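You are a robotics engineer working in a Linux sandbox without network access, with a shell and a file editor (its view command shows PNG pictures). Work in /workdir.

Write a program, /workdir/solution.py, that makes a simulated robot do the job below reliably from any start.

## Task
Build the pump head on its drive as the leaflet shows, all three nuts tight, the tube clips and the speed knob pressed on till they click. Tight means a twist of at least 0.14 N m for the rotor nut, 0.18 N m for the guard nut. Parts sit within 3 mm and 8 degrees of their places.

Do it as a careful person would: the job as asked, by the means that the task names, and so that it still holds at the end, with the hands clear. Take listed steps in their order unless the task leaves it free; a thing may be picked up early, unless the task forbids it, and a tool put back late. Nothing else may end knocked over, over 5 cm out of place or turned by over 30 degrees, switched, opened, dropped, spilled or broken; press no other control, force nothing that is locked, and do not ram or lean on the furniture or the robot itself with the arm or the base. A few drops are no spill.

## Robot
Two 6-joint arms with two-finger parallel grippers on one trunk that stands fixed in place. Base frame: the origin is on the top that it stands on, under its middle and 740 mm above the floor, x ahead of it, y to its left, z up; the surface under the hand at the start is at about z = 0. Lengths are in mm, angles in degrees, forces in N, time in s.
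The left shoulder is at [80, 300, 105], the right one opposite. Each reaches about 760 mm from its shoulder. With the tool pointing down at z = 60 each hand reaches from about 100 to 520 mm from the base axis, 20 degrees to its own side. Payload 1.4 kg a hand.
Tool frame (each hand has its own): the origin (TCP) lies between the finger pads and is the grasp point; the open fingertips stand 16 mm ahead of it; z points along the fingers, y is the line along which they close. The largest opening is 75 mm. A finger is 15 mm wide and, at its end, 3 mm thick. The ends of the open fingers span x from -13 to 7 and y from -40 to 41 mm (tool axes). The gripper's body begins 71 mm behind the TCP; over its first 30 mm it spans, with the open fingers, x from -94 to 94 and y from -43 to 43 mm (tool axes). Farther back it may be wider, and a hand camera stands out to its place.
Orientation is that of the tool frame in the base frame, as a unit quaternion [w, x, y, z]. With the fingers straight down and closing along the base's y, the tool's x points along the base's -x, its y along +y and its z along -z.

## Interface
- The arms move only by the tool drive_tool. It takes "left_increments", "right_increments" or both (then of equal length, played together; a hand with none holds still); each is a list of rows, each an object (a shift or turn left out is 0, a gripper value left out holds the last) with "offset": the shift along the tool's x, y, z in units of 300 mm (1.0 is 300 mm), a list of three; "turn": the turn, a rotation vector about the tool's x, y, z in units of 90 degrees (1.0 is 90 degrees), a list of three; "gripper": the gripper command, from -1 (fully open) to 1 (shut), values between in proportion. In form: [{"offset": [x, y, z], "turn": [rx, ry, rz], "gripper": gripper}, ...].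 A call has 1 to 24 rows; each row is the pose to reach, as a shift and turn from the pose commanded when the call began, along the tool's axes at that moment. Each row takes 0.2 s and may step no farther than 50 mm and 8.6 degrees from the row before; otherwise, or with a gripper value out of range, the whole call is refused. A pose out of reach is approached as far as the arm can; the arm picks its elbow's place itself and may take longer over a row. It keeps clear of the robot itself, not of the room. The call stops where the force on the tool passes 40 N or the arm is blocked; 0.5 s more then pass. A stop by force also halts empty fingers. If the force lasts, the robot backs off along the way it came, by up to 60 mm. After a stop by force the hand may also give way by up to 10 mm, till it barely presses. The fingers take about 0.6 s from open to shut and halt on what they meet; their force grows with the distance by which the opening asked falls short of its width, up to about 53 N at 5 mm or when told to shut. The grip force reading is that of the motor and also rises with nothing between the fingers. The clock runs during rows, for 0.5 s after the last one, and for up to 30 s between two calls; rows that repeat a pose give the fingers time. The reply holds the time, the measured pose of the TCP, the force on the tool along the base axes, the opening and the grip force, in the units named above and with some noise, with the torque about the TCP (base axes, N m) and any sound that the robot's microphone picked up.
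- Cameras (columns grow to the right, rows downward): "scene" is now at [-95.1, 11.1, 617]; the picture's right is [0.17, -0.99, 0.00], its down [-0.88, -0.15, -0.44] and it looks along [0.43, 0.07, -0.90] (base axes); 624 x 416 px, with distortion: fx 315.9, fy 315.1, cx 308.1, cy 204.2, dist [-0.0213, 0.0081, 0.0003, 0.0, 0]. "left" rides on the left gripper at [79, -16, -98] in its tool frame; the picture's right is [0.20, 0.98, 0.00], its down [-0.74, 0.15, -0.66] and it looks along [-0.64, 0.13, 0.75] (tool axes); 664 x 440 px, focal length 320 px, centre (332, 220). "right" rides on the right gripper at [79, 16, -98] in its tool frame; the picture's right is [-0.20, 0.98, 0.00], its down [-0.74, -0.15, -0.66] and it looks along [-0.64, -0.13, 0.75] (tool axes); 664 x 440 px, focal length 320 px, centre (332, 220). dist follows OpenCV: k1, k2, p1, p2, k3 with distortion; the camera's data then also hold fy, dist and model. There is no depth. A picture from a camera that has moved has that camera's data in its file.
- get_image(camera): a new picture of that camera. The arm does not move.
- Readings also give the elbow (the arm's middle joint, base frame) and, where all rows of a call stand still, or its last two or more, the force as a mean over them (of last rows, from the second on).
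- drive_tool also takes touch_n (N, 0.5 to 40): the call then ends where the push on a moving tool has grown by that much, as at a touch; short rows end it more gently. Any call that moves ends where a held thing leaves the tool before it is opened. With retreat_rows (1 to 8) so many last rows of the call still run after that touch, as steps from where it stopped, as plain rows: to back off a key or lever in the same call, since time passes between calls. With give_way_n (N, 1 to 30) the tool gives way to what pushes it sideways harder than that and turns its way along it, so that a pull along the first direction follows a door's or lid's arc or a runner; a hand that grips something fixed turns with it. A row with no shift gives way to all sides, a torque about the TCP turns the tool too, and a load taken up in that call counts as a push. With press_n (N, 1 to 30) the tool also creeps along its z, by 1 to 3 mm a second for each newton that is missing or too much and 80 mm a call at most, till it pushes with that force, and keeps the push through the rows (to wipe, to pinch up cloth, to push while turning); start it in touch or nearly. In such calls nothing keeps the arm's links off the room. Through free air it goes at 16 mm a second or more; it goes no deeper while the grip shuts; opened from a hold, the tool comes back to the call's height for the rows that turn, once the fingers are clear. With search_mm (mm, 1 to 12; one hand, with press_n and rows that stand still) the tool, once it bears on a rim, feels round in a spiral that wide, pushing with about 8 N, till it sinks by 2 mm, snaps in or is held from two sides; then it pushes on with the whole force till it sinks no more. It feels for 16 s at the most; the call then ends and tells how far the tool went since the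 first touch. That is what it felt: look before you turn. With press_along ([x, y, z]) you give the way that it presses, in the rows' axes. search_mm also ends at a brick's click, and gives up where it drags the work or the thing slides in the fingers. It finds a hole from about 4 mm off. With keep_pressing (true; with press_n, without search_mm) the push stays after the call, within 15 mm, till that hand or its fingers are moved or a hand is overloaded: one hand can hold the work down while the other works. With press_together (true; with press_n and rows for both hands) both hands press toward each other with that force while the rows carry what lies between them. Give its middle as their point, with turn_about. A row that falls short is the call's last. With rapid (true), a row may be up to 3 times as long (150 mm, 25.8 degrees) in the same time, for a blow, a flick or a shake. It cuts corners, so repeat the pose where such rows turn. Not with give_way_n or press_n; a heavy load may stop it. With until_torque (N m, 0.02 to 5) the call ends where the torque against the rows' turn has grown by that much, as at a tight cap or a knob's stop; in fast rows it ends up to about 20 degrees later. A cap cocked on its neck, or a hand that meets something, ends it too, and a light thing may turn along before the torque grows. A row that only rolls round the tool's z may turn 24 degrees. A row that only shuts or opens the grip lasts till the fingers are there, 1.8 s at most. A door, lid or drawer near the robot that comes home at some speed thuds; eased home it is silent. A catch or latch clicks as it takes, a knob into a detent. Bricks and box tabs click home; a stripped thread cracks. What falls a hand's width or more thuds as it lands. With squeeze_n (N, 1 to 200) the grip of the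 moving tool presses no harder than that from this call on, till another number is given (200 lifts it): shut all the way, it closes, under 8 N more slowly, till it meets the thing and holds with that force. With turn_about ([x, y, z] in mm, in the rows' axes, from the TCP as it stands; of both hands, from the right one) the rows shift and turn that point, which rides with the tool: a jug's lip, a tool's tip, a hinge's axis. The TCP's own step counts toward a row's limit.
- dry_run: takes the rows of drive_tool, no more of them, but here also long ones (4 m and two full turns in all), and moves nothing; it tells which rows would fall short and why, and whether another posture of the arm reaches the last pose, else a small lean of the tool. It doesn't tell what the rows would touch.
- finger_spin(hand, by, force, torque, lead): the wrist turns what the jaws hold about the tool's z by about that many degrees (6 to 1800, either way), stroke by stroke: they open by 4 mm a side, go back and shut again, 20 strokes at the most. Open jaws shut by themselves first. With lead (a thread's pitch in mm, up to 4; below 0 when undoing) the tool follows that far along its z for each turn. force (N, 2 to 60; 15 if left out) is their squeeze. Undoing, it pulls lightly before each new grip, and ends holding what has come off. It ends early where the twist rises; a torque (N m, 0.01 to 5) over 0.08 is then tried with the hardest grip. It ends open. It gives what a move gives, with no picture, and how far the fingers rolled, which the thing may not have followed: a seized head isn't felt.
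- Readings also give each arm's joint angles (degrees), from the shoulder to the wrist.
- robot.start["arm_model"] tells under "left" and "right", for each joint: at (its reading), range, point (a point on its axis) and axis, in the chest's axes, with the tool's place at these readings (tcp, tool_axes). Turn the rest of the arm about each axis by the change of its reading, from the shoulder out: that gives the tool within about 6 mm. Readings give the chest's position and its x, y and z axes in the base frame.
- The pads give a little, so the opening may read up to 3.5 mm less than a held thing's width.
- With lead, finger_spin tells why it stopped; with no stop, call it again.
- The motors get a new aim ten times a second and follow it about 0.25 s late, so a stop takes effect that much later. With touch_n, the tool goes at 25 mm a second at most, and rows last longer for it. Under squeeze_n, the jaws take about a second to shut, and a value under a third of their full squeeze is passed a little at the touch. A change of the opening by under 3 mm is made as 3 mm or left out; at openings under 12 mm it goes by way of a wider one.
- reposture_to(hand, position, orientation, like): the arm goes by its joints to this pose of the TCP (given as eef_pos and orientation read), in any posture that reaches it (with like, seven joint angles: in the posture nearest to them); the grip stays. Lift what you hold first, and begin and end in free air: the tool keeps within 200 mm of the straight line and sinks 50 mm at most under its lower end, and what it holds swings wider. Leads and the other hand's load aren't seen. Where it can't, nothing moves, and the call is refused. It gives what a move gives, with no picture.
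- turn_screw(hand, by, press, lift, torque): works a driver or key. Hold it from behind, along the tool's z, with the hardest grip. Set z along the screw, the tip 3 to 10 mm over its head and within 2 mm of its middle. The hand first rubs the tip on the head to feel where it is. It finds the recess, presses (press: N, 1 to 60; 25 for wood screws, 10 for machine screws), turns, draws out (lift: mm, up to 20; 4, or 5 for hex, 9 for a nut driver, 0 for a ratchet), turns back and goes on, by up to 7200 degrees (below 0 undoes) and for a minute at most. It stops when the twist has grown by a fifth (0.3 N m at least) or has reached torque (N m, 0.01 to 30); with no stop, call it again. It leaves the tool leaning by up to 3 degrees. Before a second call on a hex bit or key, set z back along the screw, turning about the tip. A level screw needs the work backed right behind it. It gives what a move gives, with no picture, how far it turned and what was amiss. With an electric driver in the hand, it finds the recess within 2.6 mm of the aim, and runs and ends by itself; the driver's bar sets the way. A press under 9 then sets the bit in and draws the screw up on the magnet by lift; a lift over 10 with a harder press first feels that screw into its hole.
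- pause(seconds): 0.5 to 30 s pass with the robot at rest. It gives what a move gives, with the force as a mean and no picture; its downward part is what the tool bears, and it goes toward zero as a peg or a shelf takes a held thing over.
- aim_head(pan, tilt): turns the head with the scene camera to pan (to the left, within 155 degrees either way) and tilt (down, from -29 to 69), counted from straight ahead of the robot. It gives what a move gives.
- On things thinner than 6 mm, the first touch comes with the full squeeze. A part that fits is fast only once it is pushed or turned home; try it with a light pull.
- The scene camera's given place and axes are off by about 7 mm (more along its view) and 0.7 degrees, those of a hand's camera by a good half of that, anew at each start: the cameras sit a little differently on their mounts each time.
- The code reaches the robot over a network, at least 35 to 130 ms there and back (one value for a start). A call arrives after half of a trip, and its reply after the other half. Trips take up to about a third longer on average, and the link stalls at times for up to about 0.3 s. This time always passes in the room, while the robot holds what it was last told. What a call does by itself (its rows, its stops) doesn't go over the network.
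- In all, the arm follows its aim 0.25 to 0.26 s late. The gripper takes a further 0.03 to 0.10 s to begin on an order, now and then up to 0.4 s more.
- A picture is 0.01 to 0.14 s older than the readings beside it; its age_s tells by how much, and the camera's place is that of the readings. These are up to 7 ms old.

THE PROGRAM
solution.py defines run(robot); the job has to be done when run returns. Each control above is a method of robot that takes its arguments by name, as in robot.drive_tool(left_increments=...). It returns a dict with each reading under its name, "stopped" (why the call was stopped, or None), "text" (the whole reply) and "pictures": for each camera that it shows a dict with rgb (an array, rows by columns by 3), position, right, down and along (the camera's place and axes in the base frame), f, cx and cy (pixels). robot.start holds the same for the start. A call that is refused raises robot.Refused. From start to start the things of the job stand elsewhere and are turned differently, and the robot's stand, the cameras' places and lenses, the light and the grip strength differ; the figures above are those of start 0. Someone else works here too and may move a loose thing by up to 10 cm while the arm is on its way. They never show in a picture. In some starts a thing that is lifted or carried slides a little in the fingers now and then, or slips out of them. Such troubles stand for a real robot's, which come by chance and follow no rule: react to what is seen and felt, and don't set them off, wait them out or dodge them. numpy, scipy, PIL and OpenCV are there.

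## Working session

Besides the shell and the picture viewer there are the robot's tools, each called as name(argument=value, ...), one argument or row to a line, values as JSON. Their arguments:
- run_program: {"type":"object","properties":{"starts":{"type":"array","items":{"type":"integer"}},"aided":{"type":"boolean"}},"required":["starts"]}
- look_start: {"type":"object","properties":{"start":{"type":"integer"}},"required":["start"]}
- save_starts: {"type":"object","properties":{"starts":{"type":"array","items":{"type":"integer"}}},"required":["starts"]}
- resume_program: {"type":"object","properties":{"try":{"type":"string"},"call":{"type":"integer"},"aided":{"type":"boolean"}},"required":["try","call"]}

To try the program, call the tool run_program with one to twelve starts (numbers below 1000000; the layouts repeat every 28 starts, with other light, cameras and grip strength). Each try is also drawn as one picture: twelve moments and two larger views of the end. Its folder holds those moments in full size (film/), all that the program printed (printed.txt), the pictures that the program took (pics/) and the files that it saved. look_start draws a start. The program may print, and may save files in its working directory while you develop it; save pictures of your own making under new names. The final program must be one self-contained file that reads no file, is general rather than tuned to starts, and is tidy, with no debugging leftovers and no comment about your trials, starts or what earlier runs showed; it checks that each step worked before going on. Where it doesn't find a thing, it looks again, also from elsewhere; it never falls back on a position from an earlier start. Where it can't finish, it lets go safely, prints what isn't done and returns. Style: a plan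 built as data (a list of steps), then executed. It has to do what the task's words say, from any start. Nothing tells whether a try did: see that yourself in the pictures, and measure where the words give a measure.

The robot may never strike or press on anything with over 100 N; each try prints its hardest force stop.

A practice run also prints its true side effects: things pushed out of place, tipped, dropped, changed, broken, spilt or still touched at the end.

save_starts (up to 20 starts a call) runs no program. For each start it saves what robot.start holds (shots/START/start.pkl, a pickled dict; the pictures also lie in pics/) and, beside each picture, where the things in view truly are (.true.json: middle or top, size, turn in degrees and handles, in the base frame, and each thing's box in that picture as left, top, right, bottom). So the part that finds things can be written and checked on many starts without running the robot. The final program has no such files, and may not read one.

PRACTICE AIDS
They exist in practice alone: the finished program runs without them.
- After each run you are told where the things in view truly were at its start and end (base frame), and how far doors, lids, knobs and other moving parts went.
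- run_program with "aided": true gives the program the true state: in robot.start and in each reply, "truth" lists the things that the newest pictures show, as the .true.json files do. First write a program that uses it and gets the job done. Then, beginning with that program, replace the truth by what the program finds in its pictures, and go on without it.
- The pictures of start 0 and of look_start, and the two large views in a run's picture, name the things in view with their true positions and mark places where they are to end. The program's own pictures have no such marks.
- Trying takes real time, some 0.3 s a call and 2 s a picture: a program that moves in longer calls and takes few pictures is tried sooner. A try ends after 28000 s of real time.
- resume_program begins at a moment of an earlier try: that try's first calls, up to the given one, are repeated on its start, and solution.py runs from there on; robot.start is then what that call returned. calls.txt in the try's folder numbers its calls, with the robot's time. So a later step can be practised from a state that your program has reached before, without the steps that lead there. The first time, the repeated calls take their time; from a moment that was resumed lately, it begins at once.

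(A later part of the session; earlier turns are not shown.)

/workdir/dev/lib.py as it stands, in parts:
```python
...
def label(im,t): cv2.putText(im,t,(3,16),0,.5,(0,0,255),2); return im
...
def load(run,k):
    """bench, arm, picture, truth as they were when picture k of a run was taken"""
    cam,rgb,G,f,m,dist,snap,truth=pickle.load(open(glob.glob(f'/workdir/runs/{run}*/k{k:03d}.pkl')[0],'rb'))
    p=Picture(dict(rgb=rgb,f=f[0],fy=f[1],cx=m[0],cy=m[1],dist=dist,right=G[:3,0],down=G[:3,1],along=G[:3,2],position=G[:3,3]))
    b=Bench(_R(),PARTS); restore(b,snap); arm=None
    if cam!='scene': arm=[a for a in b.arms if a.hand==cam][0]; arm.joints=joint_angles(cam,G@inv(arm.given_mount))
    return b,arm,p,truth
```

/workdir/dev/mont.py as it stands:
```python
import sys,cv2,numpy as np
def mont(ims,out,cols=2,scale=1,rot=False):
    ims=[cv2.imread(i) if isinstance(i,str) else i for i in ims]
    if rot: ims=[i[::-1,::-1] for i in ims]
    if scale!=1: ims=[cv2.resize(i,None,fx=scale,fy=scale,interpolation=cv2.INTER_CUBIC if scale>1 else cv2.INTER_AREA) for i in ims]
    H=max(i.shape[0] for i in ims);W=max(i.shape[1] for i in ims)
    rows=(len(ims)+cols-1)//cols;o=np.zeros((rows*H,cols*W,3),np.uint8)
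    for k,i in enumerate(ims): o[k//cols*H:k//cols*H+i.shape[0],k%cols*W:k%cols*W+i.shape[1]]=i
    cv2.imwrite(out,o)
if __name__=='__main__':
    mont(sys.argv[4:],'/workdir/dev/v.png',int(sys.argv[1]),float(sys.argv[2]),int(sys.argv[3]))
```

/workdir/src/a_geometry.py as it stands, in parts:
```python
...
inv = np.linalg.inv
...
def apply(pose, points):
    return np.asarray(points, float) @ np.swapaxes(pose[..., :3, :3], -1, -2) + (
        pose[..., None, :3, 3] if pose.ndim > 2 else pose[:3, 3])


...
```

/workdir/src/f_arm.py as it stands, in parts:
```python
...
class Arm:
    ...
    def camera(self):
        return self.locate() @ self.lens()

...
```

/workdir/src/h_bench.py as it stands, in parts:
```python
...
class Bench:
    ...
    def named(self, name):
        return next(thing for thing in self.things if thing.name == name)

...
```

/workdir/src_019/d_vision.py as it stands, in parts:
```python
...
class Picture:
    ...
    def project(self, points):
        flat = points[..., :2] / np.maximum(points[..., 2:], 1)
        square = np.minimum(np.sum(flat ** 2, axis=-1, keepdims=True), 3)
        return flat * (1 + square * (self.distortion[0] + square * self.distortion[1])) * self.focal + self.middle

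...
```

```bash
cd /workdir/runs && n=$(grep -n "CHECKPOINT 2 " 020_start319/notes.txt | cut -d: -f1); tail -n +$n 020_start319/notes.txt | grep -E "identify|search|SETBACK|leg" | cut -c1-200 | head -70
```

```text
[833 t1217 p174]    identify guard nut 2 False [('knob', 0.38, 0.35, 0.82, 1), ('guard nut 2', 0.46, 0.35, 0.81, 1)] None [ 465.5 -242.6   11.1] tilt 0.0
[836 t1220 p175]    identify guard nut 2 None [('knob', 0.42, 0.31, 0.89, 1), ('guard nut 2', 0.52, 0.46, 0.95, 1)] True [ 465.5 -242.6   11.1] tilt 0.0
[839 t1224 p176]    identify guard nut 2 False [('knob', 0.29, 0.28, 1.0, 0), ('guard nut 2', 0.54, 0.05, 1.0, 0)] None [ 465.5 -242.6   11.1] tilt 0.0
[842 t1230 p177]    search guard nut 2:466,-243
[845 t1234 p178]    identify guard nut 2 None [('knob', 0.38, 0.31, 0.83, 1), ('guard nut 2', 0.5, 0.47, 0.95, 1)] True [ 466.3 -243.3   10.8] tilt 0.0
[848 t1237 p179]    identify guard nut 2 None [('knob', 0.39, 0.33, 0.85, 1), ('guard nut 2', 0.54, 0.49, 1.0, 1)] True [ 466.3 -243.3   10.8] tilt 0.0
[851 t1240 p180]    identify guard nut 2 False [('knob', 0.3, 0.26, 1.0, 0), ('guard nut 2', 0.54, 0.15, 1.0, 0)] None [ 466.3 -243.3   10.8] tilt 0.0
[855 t1248 p181]    identify guard nut 2 None [('knob', 0.31, 0.22, 1.0, 1), ('guard nut 2', 0.57, 0.48, 1.0, 0)] True [ 466.3 -243.3   10.8] tilt 0.0
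[858 t1251 p182]    search guard nut 2:MISSING
[861 t1256 p183]    search guard nut 2:MISSING
[864 t1263 p184]    search guard nut 2:MISSING
[869 t1271 p185]    search guard nut 2:MISSING
[872 t1274 p186]    search guard nut 2:MISSING
[875 t1277 p187]    search guard nut 2:MISSING
[880 t1285 p188]    search guard nut 2:MISSING
[885 t1293 p189]    search guard nut 2:MISSING
[890 t1303 p190]    search guard nut 2:MISSING
[895 t1313 p191]    search guard nut 2:MISSING
[898 t1315 p192]    search guard nut 2:MISSING
[901 t1319 p193]    search guard nut 2:MISSING
[907 t1330 p194]    search guard nut 2:278,-109
[910 t1335 p195]    identify guard nut 2 False [('knob', 0.23, 0.12, 0.86, 1), ('guard nut 2', 0.49, 0.1, 0.89, 0)] None [ 278.2 -108.7    9.2] tilt 0.0
[913 t1339 p196]    identify guard nut 2 False [('knob', 0.2, 0.05, 0.81, 1), ('guard nut 2', 0.51, 0.01, 0.86, 0)] None [ 278.2 -108.7    9.2] tilt 0.0
[918 t1350 p197]    identify guard nut 2 False [('knob', 0.28, 0.1, 0.59, 0), ('guard nut 2', 0.27, 0.06, 0.81, 0)] None [ 278.2 -108.7    9.2] tilt 0.0
[921 t1355 p198]    search guard nut 2:MISSING
[924 t1360 p199]    search guard nut 2:MISSING
[929 t1369 p200]    search guard nut 2:MISSING
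[932 t1374 p201]    search guard nut 2:MISSING
[935 t1377 p202]    search guard nut 2:MISSING
[938 t1380 p203]    search guard nut 2:MISSING
[941 t1384 p204]    search guard nut 2:MISSING
[944 t1388 p205]    search guard nut 2:MISSING
[950 t1399 p206]    search guard nut 2:MISSING
[953 t1405 p207]    search guard nut 2:213,-439
[959 t1414 p208]    identify guard nut 2 False [('knob', 0.25, 0.14, 1.0, 1), ('guard nut 2', 0.46, 0.01, 1.0, 0)] None [ 212.8 -438.8   16.5] tilt 0.0
[962 t1417 p209]    identify guard nut 2 False [('knob', 0.32, 0.23, 1.0, 0), ('guard nut 2', 0.57, 0.05, 1.0, 0)] None [ 212.8 -438.8   16.5] tilt 0.0
[965 t1421 p210]    identify guard nut 2 False [('knob', 0.2, 0.09, 1.0, 1), ('guard nut 2', 0.55, 0.12, 1.0, 0)] None [ 212.8 -438.8   16.5] tilt 0.0
[968 t1424 p211]    search guard nut 2:468,-244
[971 t1428 p212]    identify guard nut 2 False [('knob', 0.38, 0.32, 0.84, 1), ('guard nut 2', 0.45, 0.3, 1.0, 1)] None [ 467.6 -243.6   10.3] tilt 0.0
[974 t1432 p213]    identify guard nut 2 None [('knob', 0.4, 0.32, 0.85, 1), ('guard nut 2', 0.57, 0.53, 1.0, 1)] True [ 467.6 -243.6   10.3] tilt 0.0
[977 t1436 p214]    identify guard nut 2 False [('knob', 0.22, 0.13, 0.85, 0), ('guard nut 2', 0.55, 0.09, 1.0, 0)] None [ 467.6 -243.6   10.3] tilt 0.0
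[980 t1442 p215]    search guard nut 2:MISSING
[984 t1449 p216]    search guard nut 2:MISSING
[987 t1455 p217]    search guard nut 2:489,44
[990 t1461 p218]    identify guard nut 2 None [('knob', 0.86, 0.65, 0.39, 0), ('guard nut 2', 0.9, 0.0, 0.34, 0)] None [489.5  44.3  11.6] tilt 0.0
[993 t1465 p219]    identify guard nut 2 None [('knob', 0.58, 0.41, 1.0, 0), ('guard nut 2', 0.51, 0.28, 1.0, 0)] None [489.5  44.3  11.6] tilt 0.0
[993 t1465 p219] SETBACK the guard nut 2 was not found 
[997 t1469 p220]    identify guard nut 2 False [('knob', 0.5, 0.04, 1.0, 0), ('guard nut 2', 0.93, 0.0, 0.52, 0)] None [489.5  44.3  11.6] tilt 0.0
[1000 t1472 p221]    identify guard nut 2 False [('knob', 0.54, 0.34, 1.0, 0), ('guard nut 2', 0.64, 0.08, 1.0, 0)] None [489.5  44.3  11.6] tilt 0.0
[1005 t1483 p222]    identify guard nut 2 None [('knob', 0.52, 0.3, 0.87, 0), ('guard nut 2', 0.5, 0.06, 1.0, 0)] None [489.5  44.3  11.6] tilt 0.0
[1008 t1488 p223]    search guard nut 2:MISSING
[1011 t1494 p224]    search guard nut 2:MISSING
[1017 t1507 p225]    search guard nut 2:MISSING
[1020 t1513 p226]    search guard nut 2:MISSING
[1025 t1519 p227]    search guard nut 2:MISSING
[1028 t1523 p228]    search guard nut 2:MISSING
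[1033 t1530 p229]    search guard nut 2:MISSING
[1037 t1540 p230]    search guard nut 2:MISSING
[1042 t1552 p231]    search guard nut 2:311,-273
[1047 t1563 p232]    identify guard nut 2 False [('knob', 0.82, 0.77, 1.0, 1), ('guard nut 2', 0.49, 0.11, 0.96, 0)] True [ 310.5 -273.    14.2] tilt 0.0
[1050 t1568 p233]    identify guard nut 2 False [('knob', 0.64, 0.58, 1.0, 1), ('guard nut 2', 0.62, 0.11, 0.87, 0)] True [ 310.5 -273.    14.2] tilt 0.0
[1053 t1574 p234]    identify guard nut 2 False [('knob', 0.77, 0.67, 1.0, 1), ('guard nut 2', 0.46, 0.34, 0.61, -1)] True [ 310.5 -273.    14.2] tilt 0.0
[1056 t1577 p235]    search guard nut 2:MISSING
[1059 t1584 p236]    search guard nut 2:MISSING
[1065 t1598 p237]    search guard nut 2:MISSING
[1068 t1600 p238]    search guard nut 2:MISSING
[1071 t1605 p239]    search guard nut 2:MISSING
[1076 t1613 p240]    search guard nut 2:MISSING
[1079 t1619 p241]    search guard nut 2:MISSING
[1082 t1622 p242]    search guard nut 2:MISSING
```

```bash
cd /workdir/dev && cat > t_x.py <<'E'
from lib import *
ims=[]
for k in (174,175,176,178,179,180,181,213):
    b,arm,p,T=load('020_start319',k); t=b.named('guard nut 2'); c=apply(inv(arm.camera().pose),t.centre); uv=p.project(c); r=int(35*320/c[2])
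    im=cv2.getRectSubPix((255*(p.rgb[:,:,::-1]/255)**.6).astype('u1'),(2*r,2*r),tuple(map(float,uv)))[::-1,::-1]
    ims.append(label(cv2.resize(im,(400,400),interpolation=cv2.INTER_CUBIC),str(k)))
print([t for t in T if t['name'] in('guard nut','peg board')])
cv2.imwrite('v.png',np.vstack([np.hstack(ims[:4]),np.hstack(ims[4:])]))
E
python t_x.py; n=$(grep -n "CHECKPOINT 2 " ../runs/020_start319/notes.txt | cut -d: -f1); tail -n +$n ../runs/020_start319/notes.txt | grep -E "identify.*True \[\(|leg|closed" | cut -c1-200 | head; cat ../src/d_vision.py
```

```text
[{'name': 'guard nut', 'centre': [466.0, -232.0, 13.0], 'size': [27.0, 27.0, 16.0], 'yaw': 110.0, 'tilt': 90, 'foot_top_z': [-5.0, 30.0]}, {'name': 'guard nut', 'centre': [411.0, 167.0, 108.0], 'size': [27.0, 27.0, 16.0], 'yaw': -82.0, 'tilt': 0, 'foot_top_z': [100.0, 116.0]}, {'name': 'peg board', 'centre': [359.0, -185.0, 11.0], 'size': [136.0, 184.0, 21.0], 'yaw': -92.0, 'tilt': 0, 'foot_top_z': [0.0, 21.0]}]
[1479 t2268 p354]    identify guard nut 2 True [('knob', 0.39, 0.27, 1.0, 0), ('guard nut 2', 0.57, 0.46, 1.0, 0)] True [ 462.4 -243.8   13.3] tilt 89.0
[1479 t2268 p354] leg right (26.6, (0, 0, 10), 95, 0) 0 7 0 [ 128.07 -109.     13.3 ]
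[1489 t2284 p355] closed in [-0.83 -1.86 -0.51  0.25 -0.79  0.15] [1.1, 0.5, 0.2]
[1502 t2298 p357]    identify guard nut 2 True [('knob', 0.39, 0.34, 1.0, 1), ('guard nut 2', 0.59, 0.54, 1.0, 1)] True [ 135.9 -105.1   12.4] tilt 87.0
[1502 t2298 p357] leg left (26.6, (0, 0, 10), 55, 1.5) 0 7 0 [418.99  27.98  99.99]
[1514 t2315 p358] closed in [ 0.17  1.16  1.16 -0.27  0.08 -0.11] [-0.3, -0.1, 0.1]
[1559 t2375 p371] closed in [ 1.27  0.35  1.78 -0.33  0.12  0.17] [0.7, -1.2, 0.0]
[1678 t2549 p390]    identify knob True [('knob', 0.78, 0.72, 1.0, 1)] True [ 313.8 -298.2    9.7] tilt 1.0
[1678 t2549 p390] leg right (26, (0, 0, 11), 10, 1.5) 0 7 0 [372.23 -23.27  54.98]
[1687 t2558 p391] closed in [-0.13 -0.05  0.09 -0.02 -0.04  0.03] [2.1, -0.2, 0.7]


# ---------------------------------------------------------------- matching shapes to pictures

Outline = namedtuple("Outline", "points pixels normals weights motion share")
Match = namedtuple("Match", "pose quality weakest information pull share")
BINS = 8
EDGE_NOISE = 0.9
DIRECTIONS = circle_points(0, 0, 0, 1, np.arange(0, 180, 15))[:, :2].T


def sample_image(image, pixels):
    pixels = np.asarray(pixels, np.float32)
    return cv2.remap(image, pixels, None, cv2.INTER_LINEAR, borderMode=cv2.BORDER_REPLICATE)


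class Picture:
    """One picture. Poses and solids given to it are in its camera's frame."""

    def __init__(self, data):
        self.rgb = np.asarray(data["rgb"], np.float32)
        self.size = np.array(self.rgb.shape[1::-1])
        self.focal = np.array([data["f"], data.get("fy", data["f"])])
        self.middle = np.array([data["cx"], data["cy"]])
        self.distortion = np.array(data.get("dist", [0, 0]), float)[:2]
        axes = Rotation.from_matrix(np.array([data["right"], data["down"], data["along"]]).T).as_matrix()
        self.given_pose = frame(axes, data["position"])
        smooth = cv2.GaussianBlur(self.rgb, (0, 0), 0.6)
        self.slopes = [cv2.Scharr(smooth, -1, *order, scale=1 / (32 * np.sqrt(3))) for order in ((1, 0), (0, 1))]
        self.grain = max(1.5, 2.2 * np.percentile(norm(np.concatenate(self.slopes, axis=2), axis=2), 35))
        self._maps = {}

    def project(self, points):
        flat = points[..., :2] / np.maximum(points[..., 2:], 1)
        square = np.minimum(np.sum(flat ** 2, axis=-1, keepdims=True), 3)
        return flat * (1 + square * (self.distortion[0] + square * self.distortion[1])) * self.focal + self.middle

    def rays(self, pixels):
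        seen = flat = (np.asarray(pixels) - self.middle) / self.focal
        for _ in range(4):
            square = np.sum(flat ** 2, axis=-1, keepdims=True)
            flat = seen / (1 + square * (self.distortion[0] + square * self.distortion[1]))
        return np.concatenate([flat, np.ones_like(flat[..., :1])], axis=-1)

    def shows(self, points, border=3):
        pixels = self.project(points)
        return (points[..., 2] > 20) & np.all((pixels > border) & (pixels < self.size - 1 - border), axis=-1)

    def outline(self, shape, pose, blockers, limit=900):
        """The visible edge samples of a shape, and how they move in the picture as the shape is twisted."""
        eye = inv(pose)[:3, 3]
        points, tangents, weights = shape.edges(eye)
        slant = norm(np.cross(tangents, unit(points - eye)), axis=1)
        chosen = np.flatnonzero((weights > 0) & (slant > 0.2))
        chosen = chosen[::len(chosen) // (2 * limit) + 1]
        chosen = chosen[~hidden(eye, points[chosen], shape.solids, -0.25)]
        whole = weights[chosen].sum()
        seen = apply(pose, points[chosen])
        chosen = chosen[self.shows(seen) & ~hidden(np.zeros(3), seen, blockers, 0.6)]
        points, tangents, weights = points[chosen], tangents[chosen], weights[chosen]
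        pixels = self.project(apply(pose, points))
        steps = [np.eye(3)[i] + 0 * points for i in range(3)] + [np.radians(np.cross(axis, points)) for axis in np.eye(3)]
        motion = (self.project(apply(pose, points + 0.01 * np.array(steps + [tangents]))) - pixels) / 0.01
        normals = unit(motion[6])[:, ::-1] * (1, -1)
        length = np.minimum(norm(motion[6], axis=1) * shape.spacing / 2, 1)
        return Outline(points, pixels, normals, weights * length, motion[:6], weights.sum() / max(whole, 1e-9))

    def nearest_edges(self, pixels, normals, reach):
        """For each sample the distance along its normal to the likeliest edge, and how clear that edge is."""
        steps = np.arange(-reach - 0.5, reach + 0.6, 0.5)
        tangents = normals[:, ::-1] * (1, -1)
        line = pixels[:, None] + normals[:, None] * steps[:, None]
        dx, dy = (sum(sample_image(slope, line + tangents[:, None] * k) for k in (-1, 0, 1)) / 3 for slope in self.slopes)
        across = norm(dx * normals[:, None, :1] + dy * normals[:, None, 1:], axis=2)
        along = norm(dx * tangents[:, None, :1] + dy * tangents[:, None, 1:], axis=2)[:, 1:-1]
        before, peak, after = across[:, :-2], across[:, 1:-1], across[:, 2:]
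        crest = (peak >= before) & (peak > after)
        offsets = steps[1:-1] + crest * 0.25 * (before - after) / np.minimum(before - 2 * peak + after, -1e-6)
        clear = crest * peak ** 2 / (peak ** 2 + 5 * along ** 2 + self.grain ** 2)
        best = np.argmax(clear * peak ** 0.4 * np.exp(-1.2 * (offsets / reach) ** 2), axis=1)
        rows = np.arange(len(best))
        return offsets[rows, best], clear[rows, best]

    def edge_maps(self, blur):
        """How clearly edges of each direction run near each pixel; about zero on plain and on busy ground."""
        if blur not in self._maps:
            if blur:
                self._maps[blur] = np.array([cv2.GaussianBlur(layer, (0, 0), blur) for layer in self.edge_maps(0)])
            else:
                dx, dy = self.slopes
                xx, xy, yy = (np.sum(a * b, axis=2) for a, b in ((dx, dx), (dx, dy), (dy, dy)))
                total = xx + yy + np.float32((1.5 * self.grain) ** 2)
                turns = np.arange(BINS, dtype=np.float32) * np.float32(np.pi / BINS)
                layers = np.array([((xx * c * c + 2 * xy * c * s + yy * s * s) / total) ** 3
                                   for c, s in zip(np.cos(turns), np.sin(turns))])
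                self._maps[0] = layers - layers.mean(axis=0)
        return self._maps[blur]

    def support(self, outline, twists, blur):
        """How well the outline lies on edges after each of the twists."""
        some = slice(None, None, len(outline.weights) // 110 + 1)
        motion = outline.motion[:, some].astype(np.float32)
        pixels = outline.pixels[some].astype(np.float32) + np.tensordot(twists.astype(np.float32), motion, 1)
        pixels = np.clip(pixels + 0.5, 0, (self.size - 1).astype(np.float32)).astype(np.int32)
        bins = np.round(heading(outline.normals[some]) * BINS / 180).astype(np.int32) % BINS
        index = (bins * self.size[1] + pixels[..., 1]) * self.size[0] + pixels[..., 0]
        return self.edge_maps(blur).ravel()[index] @ outline.weights[some] / outline.weights[some].sum()

    def search(self, outline, cov, keep=3):
        """The best few twists, well apart from each other, out of those that the covariance allows."""
        rng = np.random.default_rng(0)
        root = np.linalg.cholesky(cov + 1e-9 * np.eye(6))
        across = np.einsum("knc,nc->nk", outline.motion, outline.normals) @ root
        spreads, axes = np.linalg.eigh(across.T @ across / len(across))
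        spreads, root = np.sqrt(np.maximum(spreads, 1e-9)), root @ axes
        blurs = [1.0, 2.0, 4.0]
        while len(blurs) > 1 and np.prod(np.maximum(3.5 * spreads / blurs[-2], 1)) < 4000:
            blurs.pop()
        count = int(np.clip(np.prod(np.maximum(3.5 * spreads / blurs[-1], 1)), 60, 12000))
        draws = rng.normal(size=(count, 6)) * np.where(spreads > blurs[-1] / 2, 1.2, 0)
        for blur in blurs[::-1] + [1.0]:
            scores = self.support(outline, draws @ root.T, blur) * np.exp(-0.015 * np.sum(draws ** 2, axis=1))
            best = []
            while len(best) < (keep if blur == 1 else 4 * keep) and scores.max() > -1:
                best.append((scores.max(), draws[scores.argmax()]))
                scores[norm((draws - best[-1][1]) * spreads, axis=1) < 2 * blur] = -2
            jitter = rng.normal(size=(60, 1, 6)) * np.minimum(0.5 * blur / spreads, 0.5)
            jitter[0] = 0
            draws = (np.array([draw for _, draw in best]) + jitter).reshape(-1, 6)
        return [(score, root @ draw) for score, draw in best]

    def refine(self, shape, expected, cov, blockers, twist=np.zeros(6), reaches=(4, 3, 2, 2)):
        """Draws the shape's edges onto the picture's.

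        The quality is the share of its edges that are found, the weakest that share for the worst direction of edges.
        The pull is the information times the twist still to go.
        """
        stiffness = inv(cov + 1e-8 * np.eye(6))
        for reach in reaches:
            pose = expected @ from_twist(twist)
            outline = self.outline(shape, pose, blockers)
            if len(outline.weights) < 15:
                return Match(pose, 0.0, 0.0, np.zeros((6, 6)), np.zeros(6), outline.share)
            offsets, clear = self.nearest_edges(outline.pixels, outline.normals, reach)
            slope = np.einsum("knc,nc->nk", outline.motion, outline.normals)
            step = np.zeros(6)
            for _ in range(4):
                misses = offsets - slope @ step
                trust = outline.weights * clear ** 2 / (1 + (misses / (0.3 * reach)) ** 2) ** 2 / EDGE_NOISE ** 2
                information, pull = slope.T @ (slope * trust[:, None]), slope.T @ (trust * offsets)
                step = np.linalg.solve(information + stiffness, pull - stiffness @ twist)
            twist = twist + step
        found = clear * np.exp(-0.5 * (misses / 0.8) ** 2)
        facing = outline.weights[:, None] * (outline.normals @ DIRECTIONS) ** 6
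        return Match(expected @ from_twist(twist), np.average(found, weights=outline.weights),
                     (found @ facing / (facing.sum(axis=0) + 1e-9)).min(), information, pull - information @ step, outline.share)

    def hole_agreement(self, shape, pose):
        """1 if the end of a shape that faces the camera shows a hole just as it should, -1 if not, 0 if no end shows."""
        for z, facing, has_hole in shape.ends:
            if facing * pose[:3, 2] @ unit(-apply(pose, (0, 0, z))) > 0.3:
                middle, ring = (sample_image(self.rgb, self.project(apply(pose, circle_points(0, 0, z, radius, np.arange(0, 360, 30))))[None])
                                for radius in (1.2, 6))
                return 1 if (middle.mean() < 0.8 * np.median(ring.mean(axis=-1))) == has_hole else -1
        return 0

    def merit(self, shape, match):
        return match.quality + 0.08 * self.hole_agreement(shape, match.pose)

    def match(self, shape, guesses, blockers, keep=3):
        """Matches for the best of the guesses, each a pose with its covariance, the best first."""
        leads = []
        for pose, cov in guesses:
            outline = self.outline(shape, pose, blockers, 150)
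            if len(outline.weights) >= 15:
                leads += [(score, pose, cov, twist) for score, twist in self.search(outline, cov, max(keep // len(guesses), 2))]
        leads.sort(key=lambda lead: -lead[0])
        matches = [(self.refine(shape, pose, cov, blockers, twist), pose, cov) for _, pose, cov, twist in leads[:keep]]
        return sorted(matches, key=lambda found: -self.merit(shape, found[0]))
```

View /workdir/dev/v.png

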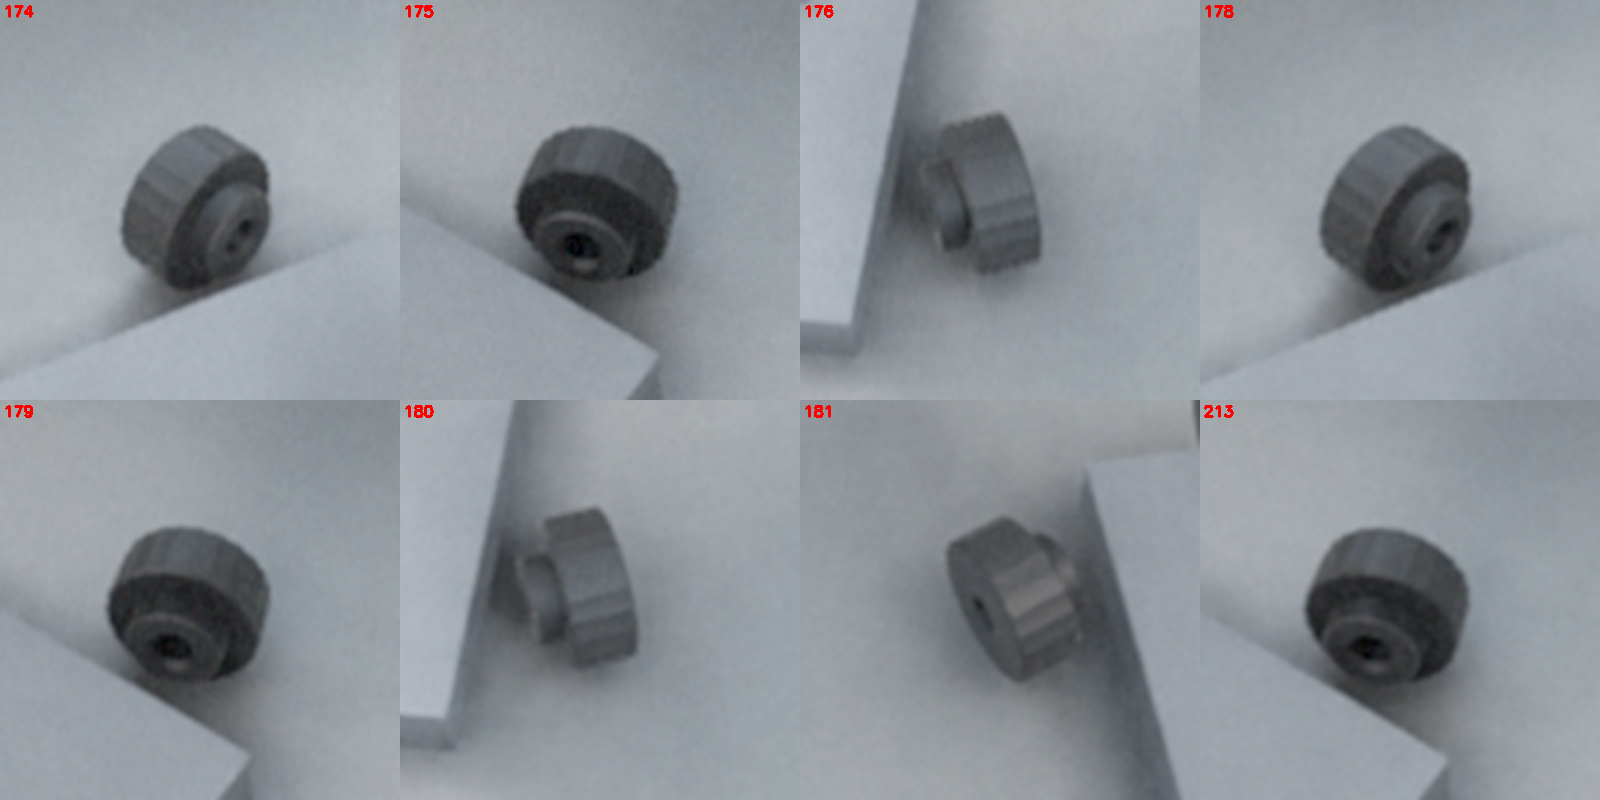

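```bash
cd /workdir; ls; cat build.sh; wc -l src/*
```

```text
build.sh
dev
pics
runs
shots
solution.py
src
src_016
src_019
start0
#!/bin/bash
# build.sh [tail.py]: with a tail, a development build
cd /workdir; cat src/*.py > solution.py
if [ -n "$1" ]; then cat dev/hooks.py dev/base.py $1 >> solution.py; fi
python -c "import ast;ast.parse(open('solution.py').read())" && wc -l solution.py
   190 src/a_geometry.py
   135 src/b_shape.py
   242 src/c_models.py
   179 src/d_vision.py
   169 src/da_survey.py
   183 src/e_filter.py
   257 src/f_arm.py
   121 src/g_space.py
   477 src/h_bench.py
   174 src/j_carry.py
   518 src/k_skills.py
    72 src/m_plan.py
  2717 total
```

```bash
cd /workdir; cat src/da_survey.py; cat src/m_plan.py
```

```text
# ---------------------------------------------------------------- searching the bench in a picture

# Colours as logarithms, less the bench top's: brightness, red over blue, green over both; then the brightness's spread.
COLOURS = {"bench": (0, 0, 0, 0.17), "cream": (0.3, 0.14, 0.03, 0.15), "paper": (0.3, 0.1, 0.01, 0.3),
           "slate": (0.05, -0.11, 0, 0.15), "steel": (-0.15, -0.04, 0, 0.3), "metal": (-0.17, 0.01, 0, 0.7),
           "black": (-0.85, -0.08, 0, 0.27), "white": (0.52, 0.05, 0, 0.19), "teal": (-0.75, -0.62, 0.24, 0.35),
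           "orange": (-0.1, 0.58, 0.04, 0.38), "brass": (-0.15, 0.86, 0.28, 0.4), "blue": (-0.35, -1.1, -0.05, 0.45),
           "red": (-0.75, 1.25, -0.6, 0.5)}
VIVID = ("brass", "blue", "red")
TINTS = np.array([[1 / 3, 1, -0.5], [1 / 3, 0, 1], [1 / 3, -1, -0.5]], np.float32)
CELL = 3.0
GRID = np.stack(np.meshgrid(np.arange(0, 660, CELL), np.arange(-600, 600, CELL), [0], indexing="ij"), axis=-1)[:, :, 0]


def likeness(tints, colour):
    *mean, spread = COLOURS[colour]
    hue = 0.045 + 0.32 * np.hypot(*mean[1:]) + 0.04 * abs(mean[0]) + 0.15 * max(spread - 0.3, 0)
    misses = np.clip(tints, *np.float32([(-1, -9, -9), (0.6, 9, 9)])) - np.float32(mean)
    return np.exp(-0.5 * np.sum(np.square(misses / np.float32([spread, hue, 0.7 * hue])), axis=-1))


def disc_mean(layer, outer, inner=-1.0):
    steps = np.arange(-int(outer / CELL), int(outer / CELL) + 1) * CELL
    radii = np.hypot(steps[:, None], steps)
    kernel = np.float32((radii <= outer) & (radii > inner))
    return cv2.filter2D(np.float32(layer), -1, kernel / kernel.sum())


def peaks(scores, apart, count):
    """The cells of the best scores that lie well apart."""
    scores, cells = scores.copy(), []
    for _ in range(count):
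        cells.append(np.unravel_index(scores.argmax(), scores.shape))
        scores[norm(GRID - GRID[cells[-1]], axis=-1) < apart] = -1
    return cells


class TopView:
    """A picture laid over a grid of the bench, less what is covered by things that are known."""

    def __init__(self, picture, eye, robot_hulls, balls, hulls):
        self.picture, self.eye = picture, eye
        self.free = np.ones(picture.rgb.shape[:2], np.uint8)
        self._pixels = {}
        for centre, radius in zip(apply(inv(eye), balls[:, :3]), balls[:, 3]):
            if centre[2] > radius + 20:
                cv2.circle(self.free, picture.project(centre).astype(int).tolist(),
                           int(picture.focal[0] * radius * norm(centre) / centre[2] ** 2), 0, -1)
        self.uncovered = self.free
        self.cover(robot_hulls)
        self.uncovered = self.free
        self.cover(hulls)
        self.tints = np.log(picture.rgb + 3) @ TINTS
        near = self.in_sight(0) & (norm(GRID - (260, 0, 0), axis=-1) < 380)
        self.tints -= np.median(self.layer(0)[near], axis=0) if near.any() else 0

    def cover(self, hulls, floor=0.0):
        """Leaves out what these solids hide of all that is higher than the floor, in place of the ones given before."""
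        self.free = self.uncovered.copy()
        for corners in hulls:
            corners = apply(inv(self.eye), np.maximum(corners, (-np.inf, -np.inf, floor)) if corners[:, 2].max() > floor else corners)
            ahead, behind = corners[corners[:, 2] > 10], corners[corners[:, 2] <= 10]
            cuts = [a + (b - a) * (a[2] - 10) / (a[2] - b[2]) for a in ahead for b in behind]
            if len(ahead):
                pixels = np.clip(self.picture.project(np.array([*ahead, *cuts])), -2e4, 2e4)
                outline = cv2.convexHull(pixels.round().astype(np.int32))
                cv2.polylines(cv2.fillConvexPoly(self.free, outline, 0), [outline], True, 0, 4)

    def pixels(self, height):
        if height not in self._pixels:
            points = apply(inv(self.eye), GRID + height * UP)
            self._pixels[height] = np.float32(self.picture.project(points)), self.picture.shows(points)
        return self._pixels[height]

    def in_sight(self, height):
        pixels, shown = self.pixels(height)
        return shown & (sample_image(self.free, pixels) > 0)

    def layer(self, height):
        return sample_image(self.tints, self.pixels(height)[0])

    def colour_share(self, kind, pose):
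        """How much of a thing's upper faces has its colour."""
        points = apply(inv(self.eye) @ pose, top_points(kind.shape, 30))
        return likeness(sample_image(self.tints, self.picture.project(points)[None]), kind.colour).mean()

    def shows_colour(self, kind, pose):
        """Whether a small thing's colour fills its outline, at a pose in the camera's frame."""
        corners = kind.shape.corners
        shares = np.random.default_rng(0).dirichlet(np.full(len(corners), 3 / len(corners)), 150)
        pixels = self.picture.project(apply(pose, shares @ corners))[None]
        tints = sample_image(self.tints, pixels)[sample_image(self.uncovered, pixels) > 0]
        hues = np.array([COLOURS[colour][1:3] for colour in (*VIVID, "bench")])
        votes = np.bincount(norm(tints[:, None, 1:] - hues, axis=2).argmin(axis=1), minlength=4) * (1, 1, 1, 0.4)
        if votes.argmax() < len(VIVID):
            return kind.colour == VIVID[votes.argmax()]
        dark, light = np.percentile(tints[:, 0], (30, 85))
        return {"black": dark < -0.2, "white": light > -0.2}.get(kind.colour, False)

    def spots(self, colour, count, height, ground, region):
        """Scores and centres of the spots at a height that have a small thing's colour and size, on a ground's colour."""
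        seen, tints, usual = region & self.in_sight(height), self.layer(height), np.float32(COLOURS[ground][:3])
        plain = np.float32(seen * likeness((tints - usual) / 1.6, "bench"))
        tints = tints - (cv2.GaussianBlur((tints - usual) * plain[..., None], (0, 0), 8)
                         / (cv2.GaussianBlur(plain, (0, 0), 8)[..., None] + 1e-3))
        alike, bare, around = seen * likeness(tints, colour), seen * likeness(tints, ground), disc_mean(seen, 27, 19) + 0.05
        scores = (disc_mean(alike, 9) * np.clip(1 - 1.5 * disc_mean(alike * (1 - bare), 27, 19) / around, 0, 1)
                  * np.minimum(2 * disc_mean(bare, 27, 19) / around, 1))
        return [(scores[cell], GRID[cell] + height * UP) for cell in peaks(scores, 20, count)]

    def blots(self, kind, count):
        """The centres of busy patches that have a thing's colour and size."""
        slope = np.sum(np.square(np.concatenate(self.picture.slopes, axis=2)), axis=2)
        busy = sample_image(slope / (slope + np.float32(2 * self.picture.grain) ** 2), self.pixels(12)[0]) ** 2
        busy *= self.in_sight(12) * np.sqrt(likeness(self.layer(12), kind.colour))
        alone = disc_mean(busy, 30) - disc_mean(busy, 70, 45) / (disc_mean(self.in_sight(12), 70, 45) + 0.05)
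        return [GRID[cell] for cell in peaks(cv2.GaussianBlur(alone, (0, 0), 3), 30, count)]

    def edges(self, height, tangent):
        """How clearly edges with a tangent run through each cell."""
        pixels = self.pixels(height)[0]
        step = self.picture.project(apply(inv(self.eye), GRID[2::4, 2::4] + height * UP + unit(np.array(tangent)))) - pixels[2::4, 2::4]
        bins = np.round(heading(step) * BINS / 180 + BINS / 2).astype(int).repeat(4, axis=0).repeat(4, axis=1) % BINS
        sight = self.in_sight(height)
        columns, rows = np.moveaxis(np.where(sight[..., None], pixels + 0.5, 0).astype(int), -1, 0)
        return self.picture.edge_maps(1.5)[bins, rows, columns] * sight

    def sweep(self, kind, foot, count):
        """The poses at which a large thing's upper edges and colour are found."""
        shape, high = kind.shape, np.array([0, 0, 1e4])
        points, tangents, weights = shape.edges(high)
        chosen = np.flatnonzero((weights > 0.45) & (np.abs(tangents[:, 2]) < 0.9) & ~hidden(high, points, shape.solids, -0.25))
        chosen = chosen[::len(chosen) // 45 + 1]
        points, tangents, faces = points[chosen], tangents[chosen], top_points(shape, 20)
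        heights = [(np.round((some[:, 2] + foot) / step) * step).tolist() for some, step in ((points, 4), (faces, 20))]
        edges = lru_cache(maxsize=120)(self.edges)
        alike = {height: self.in_sight(height) * likeness(self.layer(height), kind.colour) for height in set(heights[1])}
        best, yaws = np.zeros(GRID.shape[:2], np.float32), np.zeros(GRID.shape[:2])
        for yaw in np.arange(0, kind.rests[0].period, 500 / shape.radius):
            turned = np.round(2 * apply(rot_z(yaw), tangents)) + 0.0
            on_edges = gather([edges(height, tuple(tangent)) for height, tangent in zip(heights[0], turned)], apply(rot_z(yaw), points))
            scores = on_edges * (0.3 + gather([alike[height] for height in heights[1]], apply(rot_z(yaw), faces)))
            yaws[scores > best] = yaw
            best = np.maximum(best, scores)
        return [shift(*GRID[cell][:2], foot) @ rot_z(yaws[cell]) for cell in peaks(best, 20, count)]


def gather(layers, offsets):
    """For each cell the mean of the layers, each read at its offset from that cell."""
    total = np.zeros(GRID.shape[:2], np.float32)
    for layer, (i, j) in zip(layers, np.round(offsets[:, :2] / CELL).astype(int)):
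        total[max(-i, 0):-i if i > 0 else None, max(-j, 0):-j if j > 0 else None] += layer[
            max(i, 0):i if i < 0 else None, max(j, 0):j if j < 0 else None]
    return total / len(layers)


def top_points(shape, count):
    """Points spread over the faces of a shape that show from above."""
    low, high = shape.corners.min(axis=0), shape.corners.max(axis=0)
    points = np.random.default_rng(0).uniform(low, high, (12 * count, 3)) * (1, 1, 0) + (high[2] + 1) * UP
    normals, depths = shape.solids[..., 2:3], -(shape.solids[..., :3] @ points.T + shape.solids[..., 3:] + 0.0)
    with np.errstate(divide="ignore", invalid="ignore"):
        drops = -depths / np.where(np.abs(normals) < 1e-6, 1e-9, normals)
    enter = np.where(normals > -1e-6, drops, -np.inf).max(axis=1)
    leave = np.where(normals <= -1e-6, drops, np.inf).min(axis=1)
    drop = np.where(enter < leave, enter, np.inf).min(axis=0)
    return (points - drop[:, None].clip(0, 1e4) * UP)[drop < 1e3][:count]


# ---------------------------------------------------------------- the plan

Step = namedtuple("Step", "part kind parent pose entry rest finish")
PLAN = [
    Step("rotor", "rotor", "drive", shift(*SHAFT, DECK), 47, 0, None),
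    *[Step(f"roller {number}", "roller", "rotor", shift(i * PIN_SPAN, j * PIN_SPAN, ROLLER_SEAT), 26, 0, None)
      for number, (i, j) in enumerate(QUARTERS, 1)],
    Step("plate", "plate", "rotor", shift(0, 0, 27), 20, 0, None),
    Step("rotor nut", "brass nut", "drive", shift(*SHAFT, 90), 12, 6, screw_down),
    Step("track", "track", "drive", shift(*SHAFT, DECK), 58, 0, None),
    Step("blue clip", "blue clip", "drive", shift(SHAFT[0] - SOCKET_SPAN, SOCKET_Y, 56.3), 9, 2, press_home),
    Step("red clip", "red clip", "drive", shift(SHAFT[0] + SOCKET_SPAN, SOCKET_Y, 56.3), 9, 2, press_home),
    Step("guard", "guard", "drive", shift(*SHAFT, 92), 21, 0, None),
    Step("guard nut 1", "black nut", "drive", shift(SHAFT[0] - POST_SPAN, SHAFT[1], 100), 13, 6, screw_down),
    Step("guard nut 2", "black nut", "drive", shift(SHAFT[0] + POST_SPAN, SHAFT[1], 100), 13, 6, screw_down),
    Step("knob", "knob", "drive", shift(*STUB, DECK), 13, 2, press_home),
]
PARTS = [(step.part, step.kind) for step in PLAN]
ATTEMPTS = 12


def do_step(bench, step):
    thing, seat = bench.named(step.part), Seat(bench.named(step.parent), step.pose, step.entry)
    if thing.parent is not seat.parent:
        bench.link.sounds.clear()
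        lay_on(bench, thing, seat, step.rest)
    if step.finish:
        step.finish(bench, thing, seat)


def persist(bench, step):
    """Does a step. After a setback it frees the hands and, if need be, gets its bearings afresh."""
    lost = not bench.drive.known
    for arm in bench.arms:
        arm.barred.clear()
    for attempt in range(ATTEMPTS):
        try:
            if attempt:
                free_hands(bench)
            if lost:
                get_bearings(bench)
                lost = False
            do_step(bench, step)
            return True
        except Exception as setback:
            print(f"{step.part}: {setback}")
            note("SETBACK", setback, "" if isinstance(setback, Setback) else traceback.format_exc())
            lost = lost or isinstance(setback, DriveMoved) or attempt % 5 == 2
    return False


def withdraw(bench):
    """Lets go of everything and parks the arms."""
    for _ in range(3):
        try:
            free_hands(bench)
            for arm in bench.arms:
                bench.travel(arm, parked(arm), OPEN)
            return
        except Exception as setback:
            print(f"withdrawing: {setback}")


def run(robot):
    bench, left = Bench(robot, PARTS), list(PLAN)
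    while left and persist(bench, left[0]):
        print(f"{left.pop(0).part}: done")
        checkpoint(str(len(left)))
    withdraw(bench)
    print("Not done: " + ", ".join(step.part for step in left) if left else "The pump head is built.")
```

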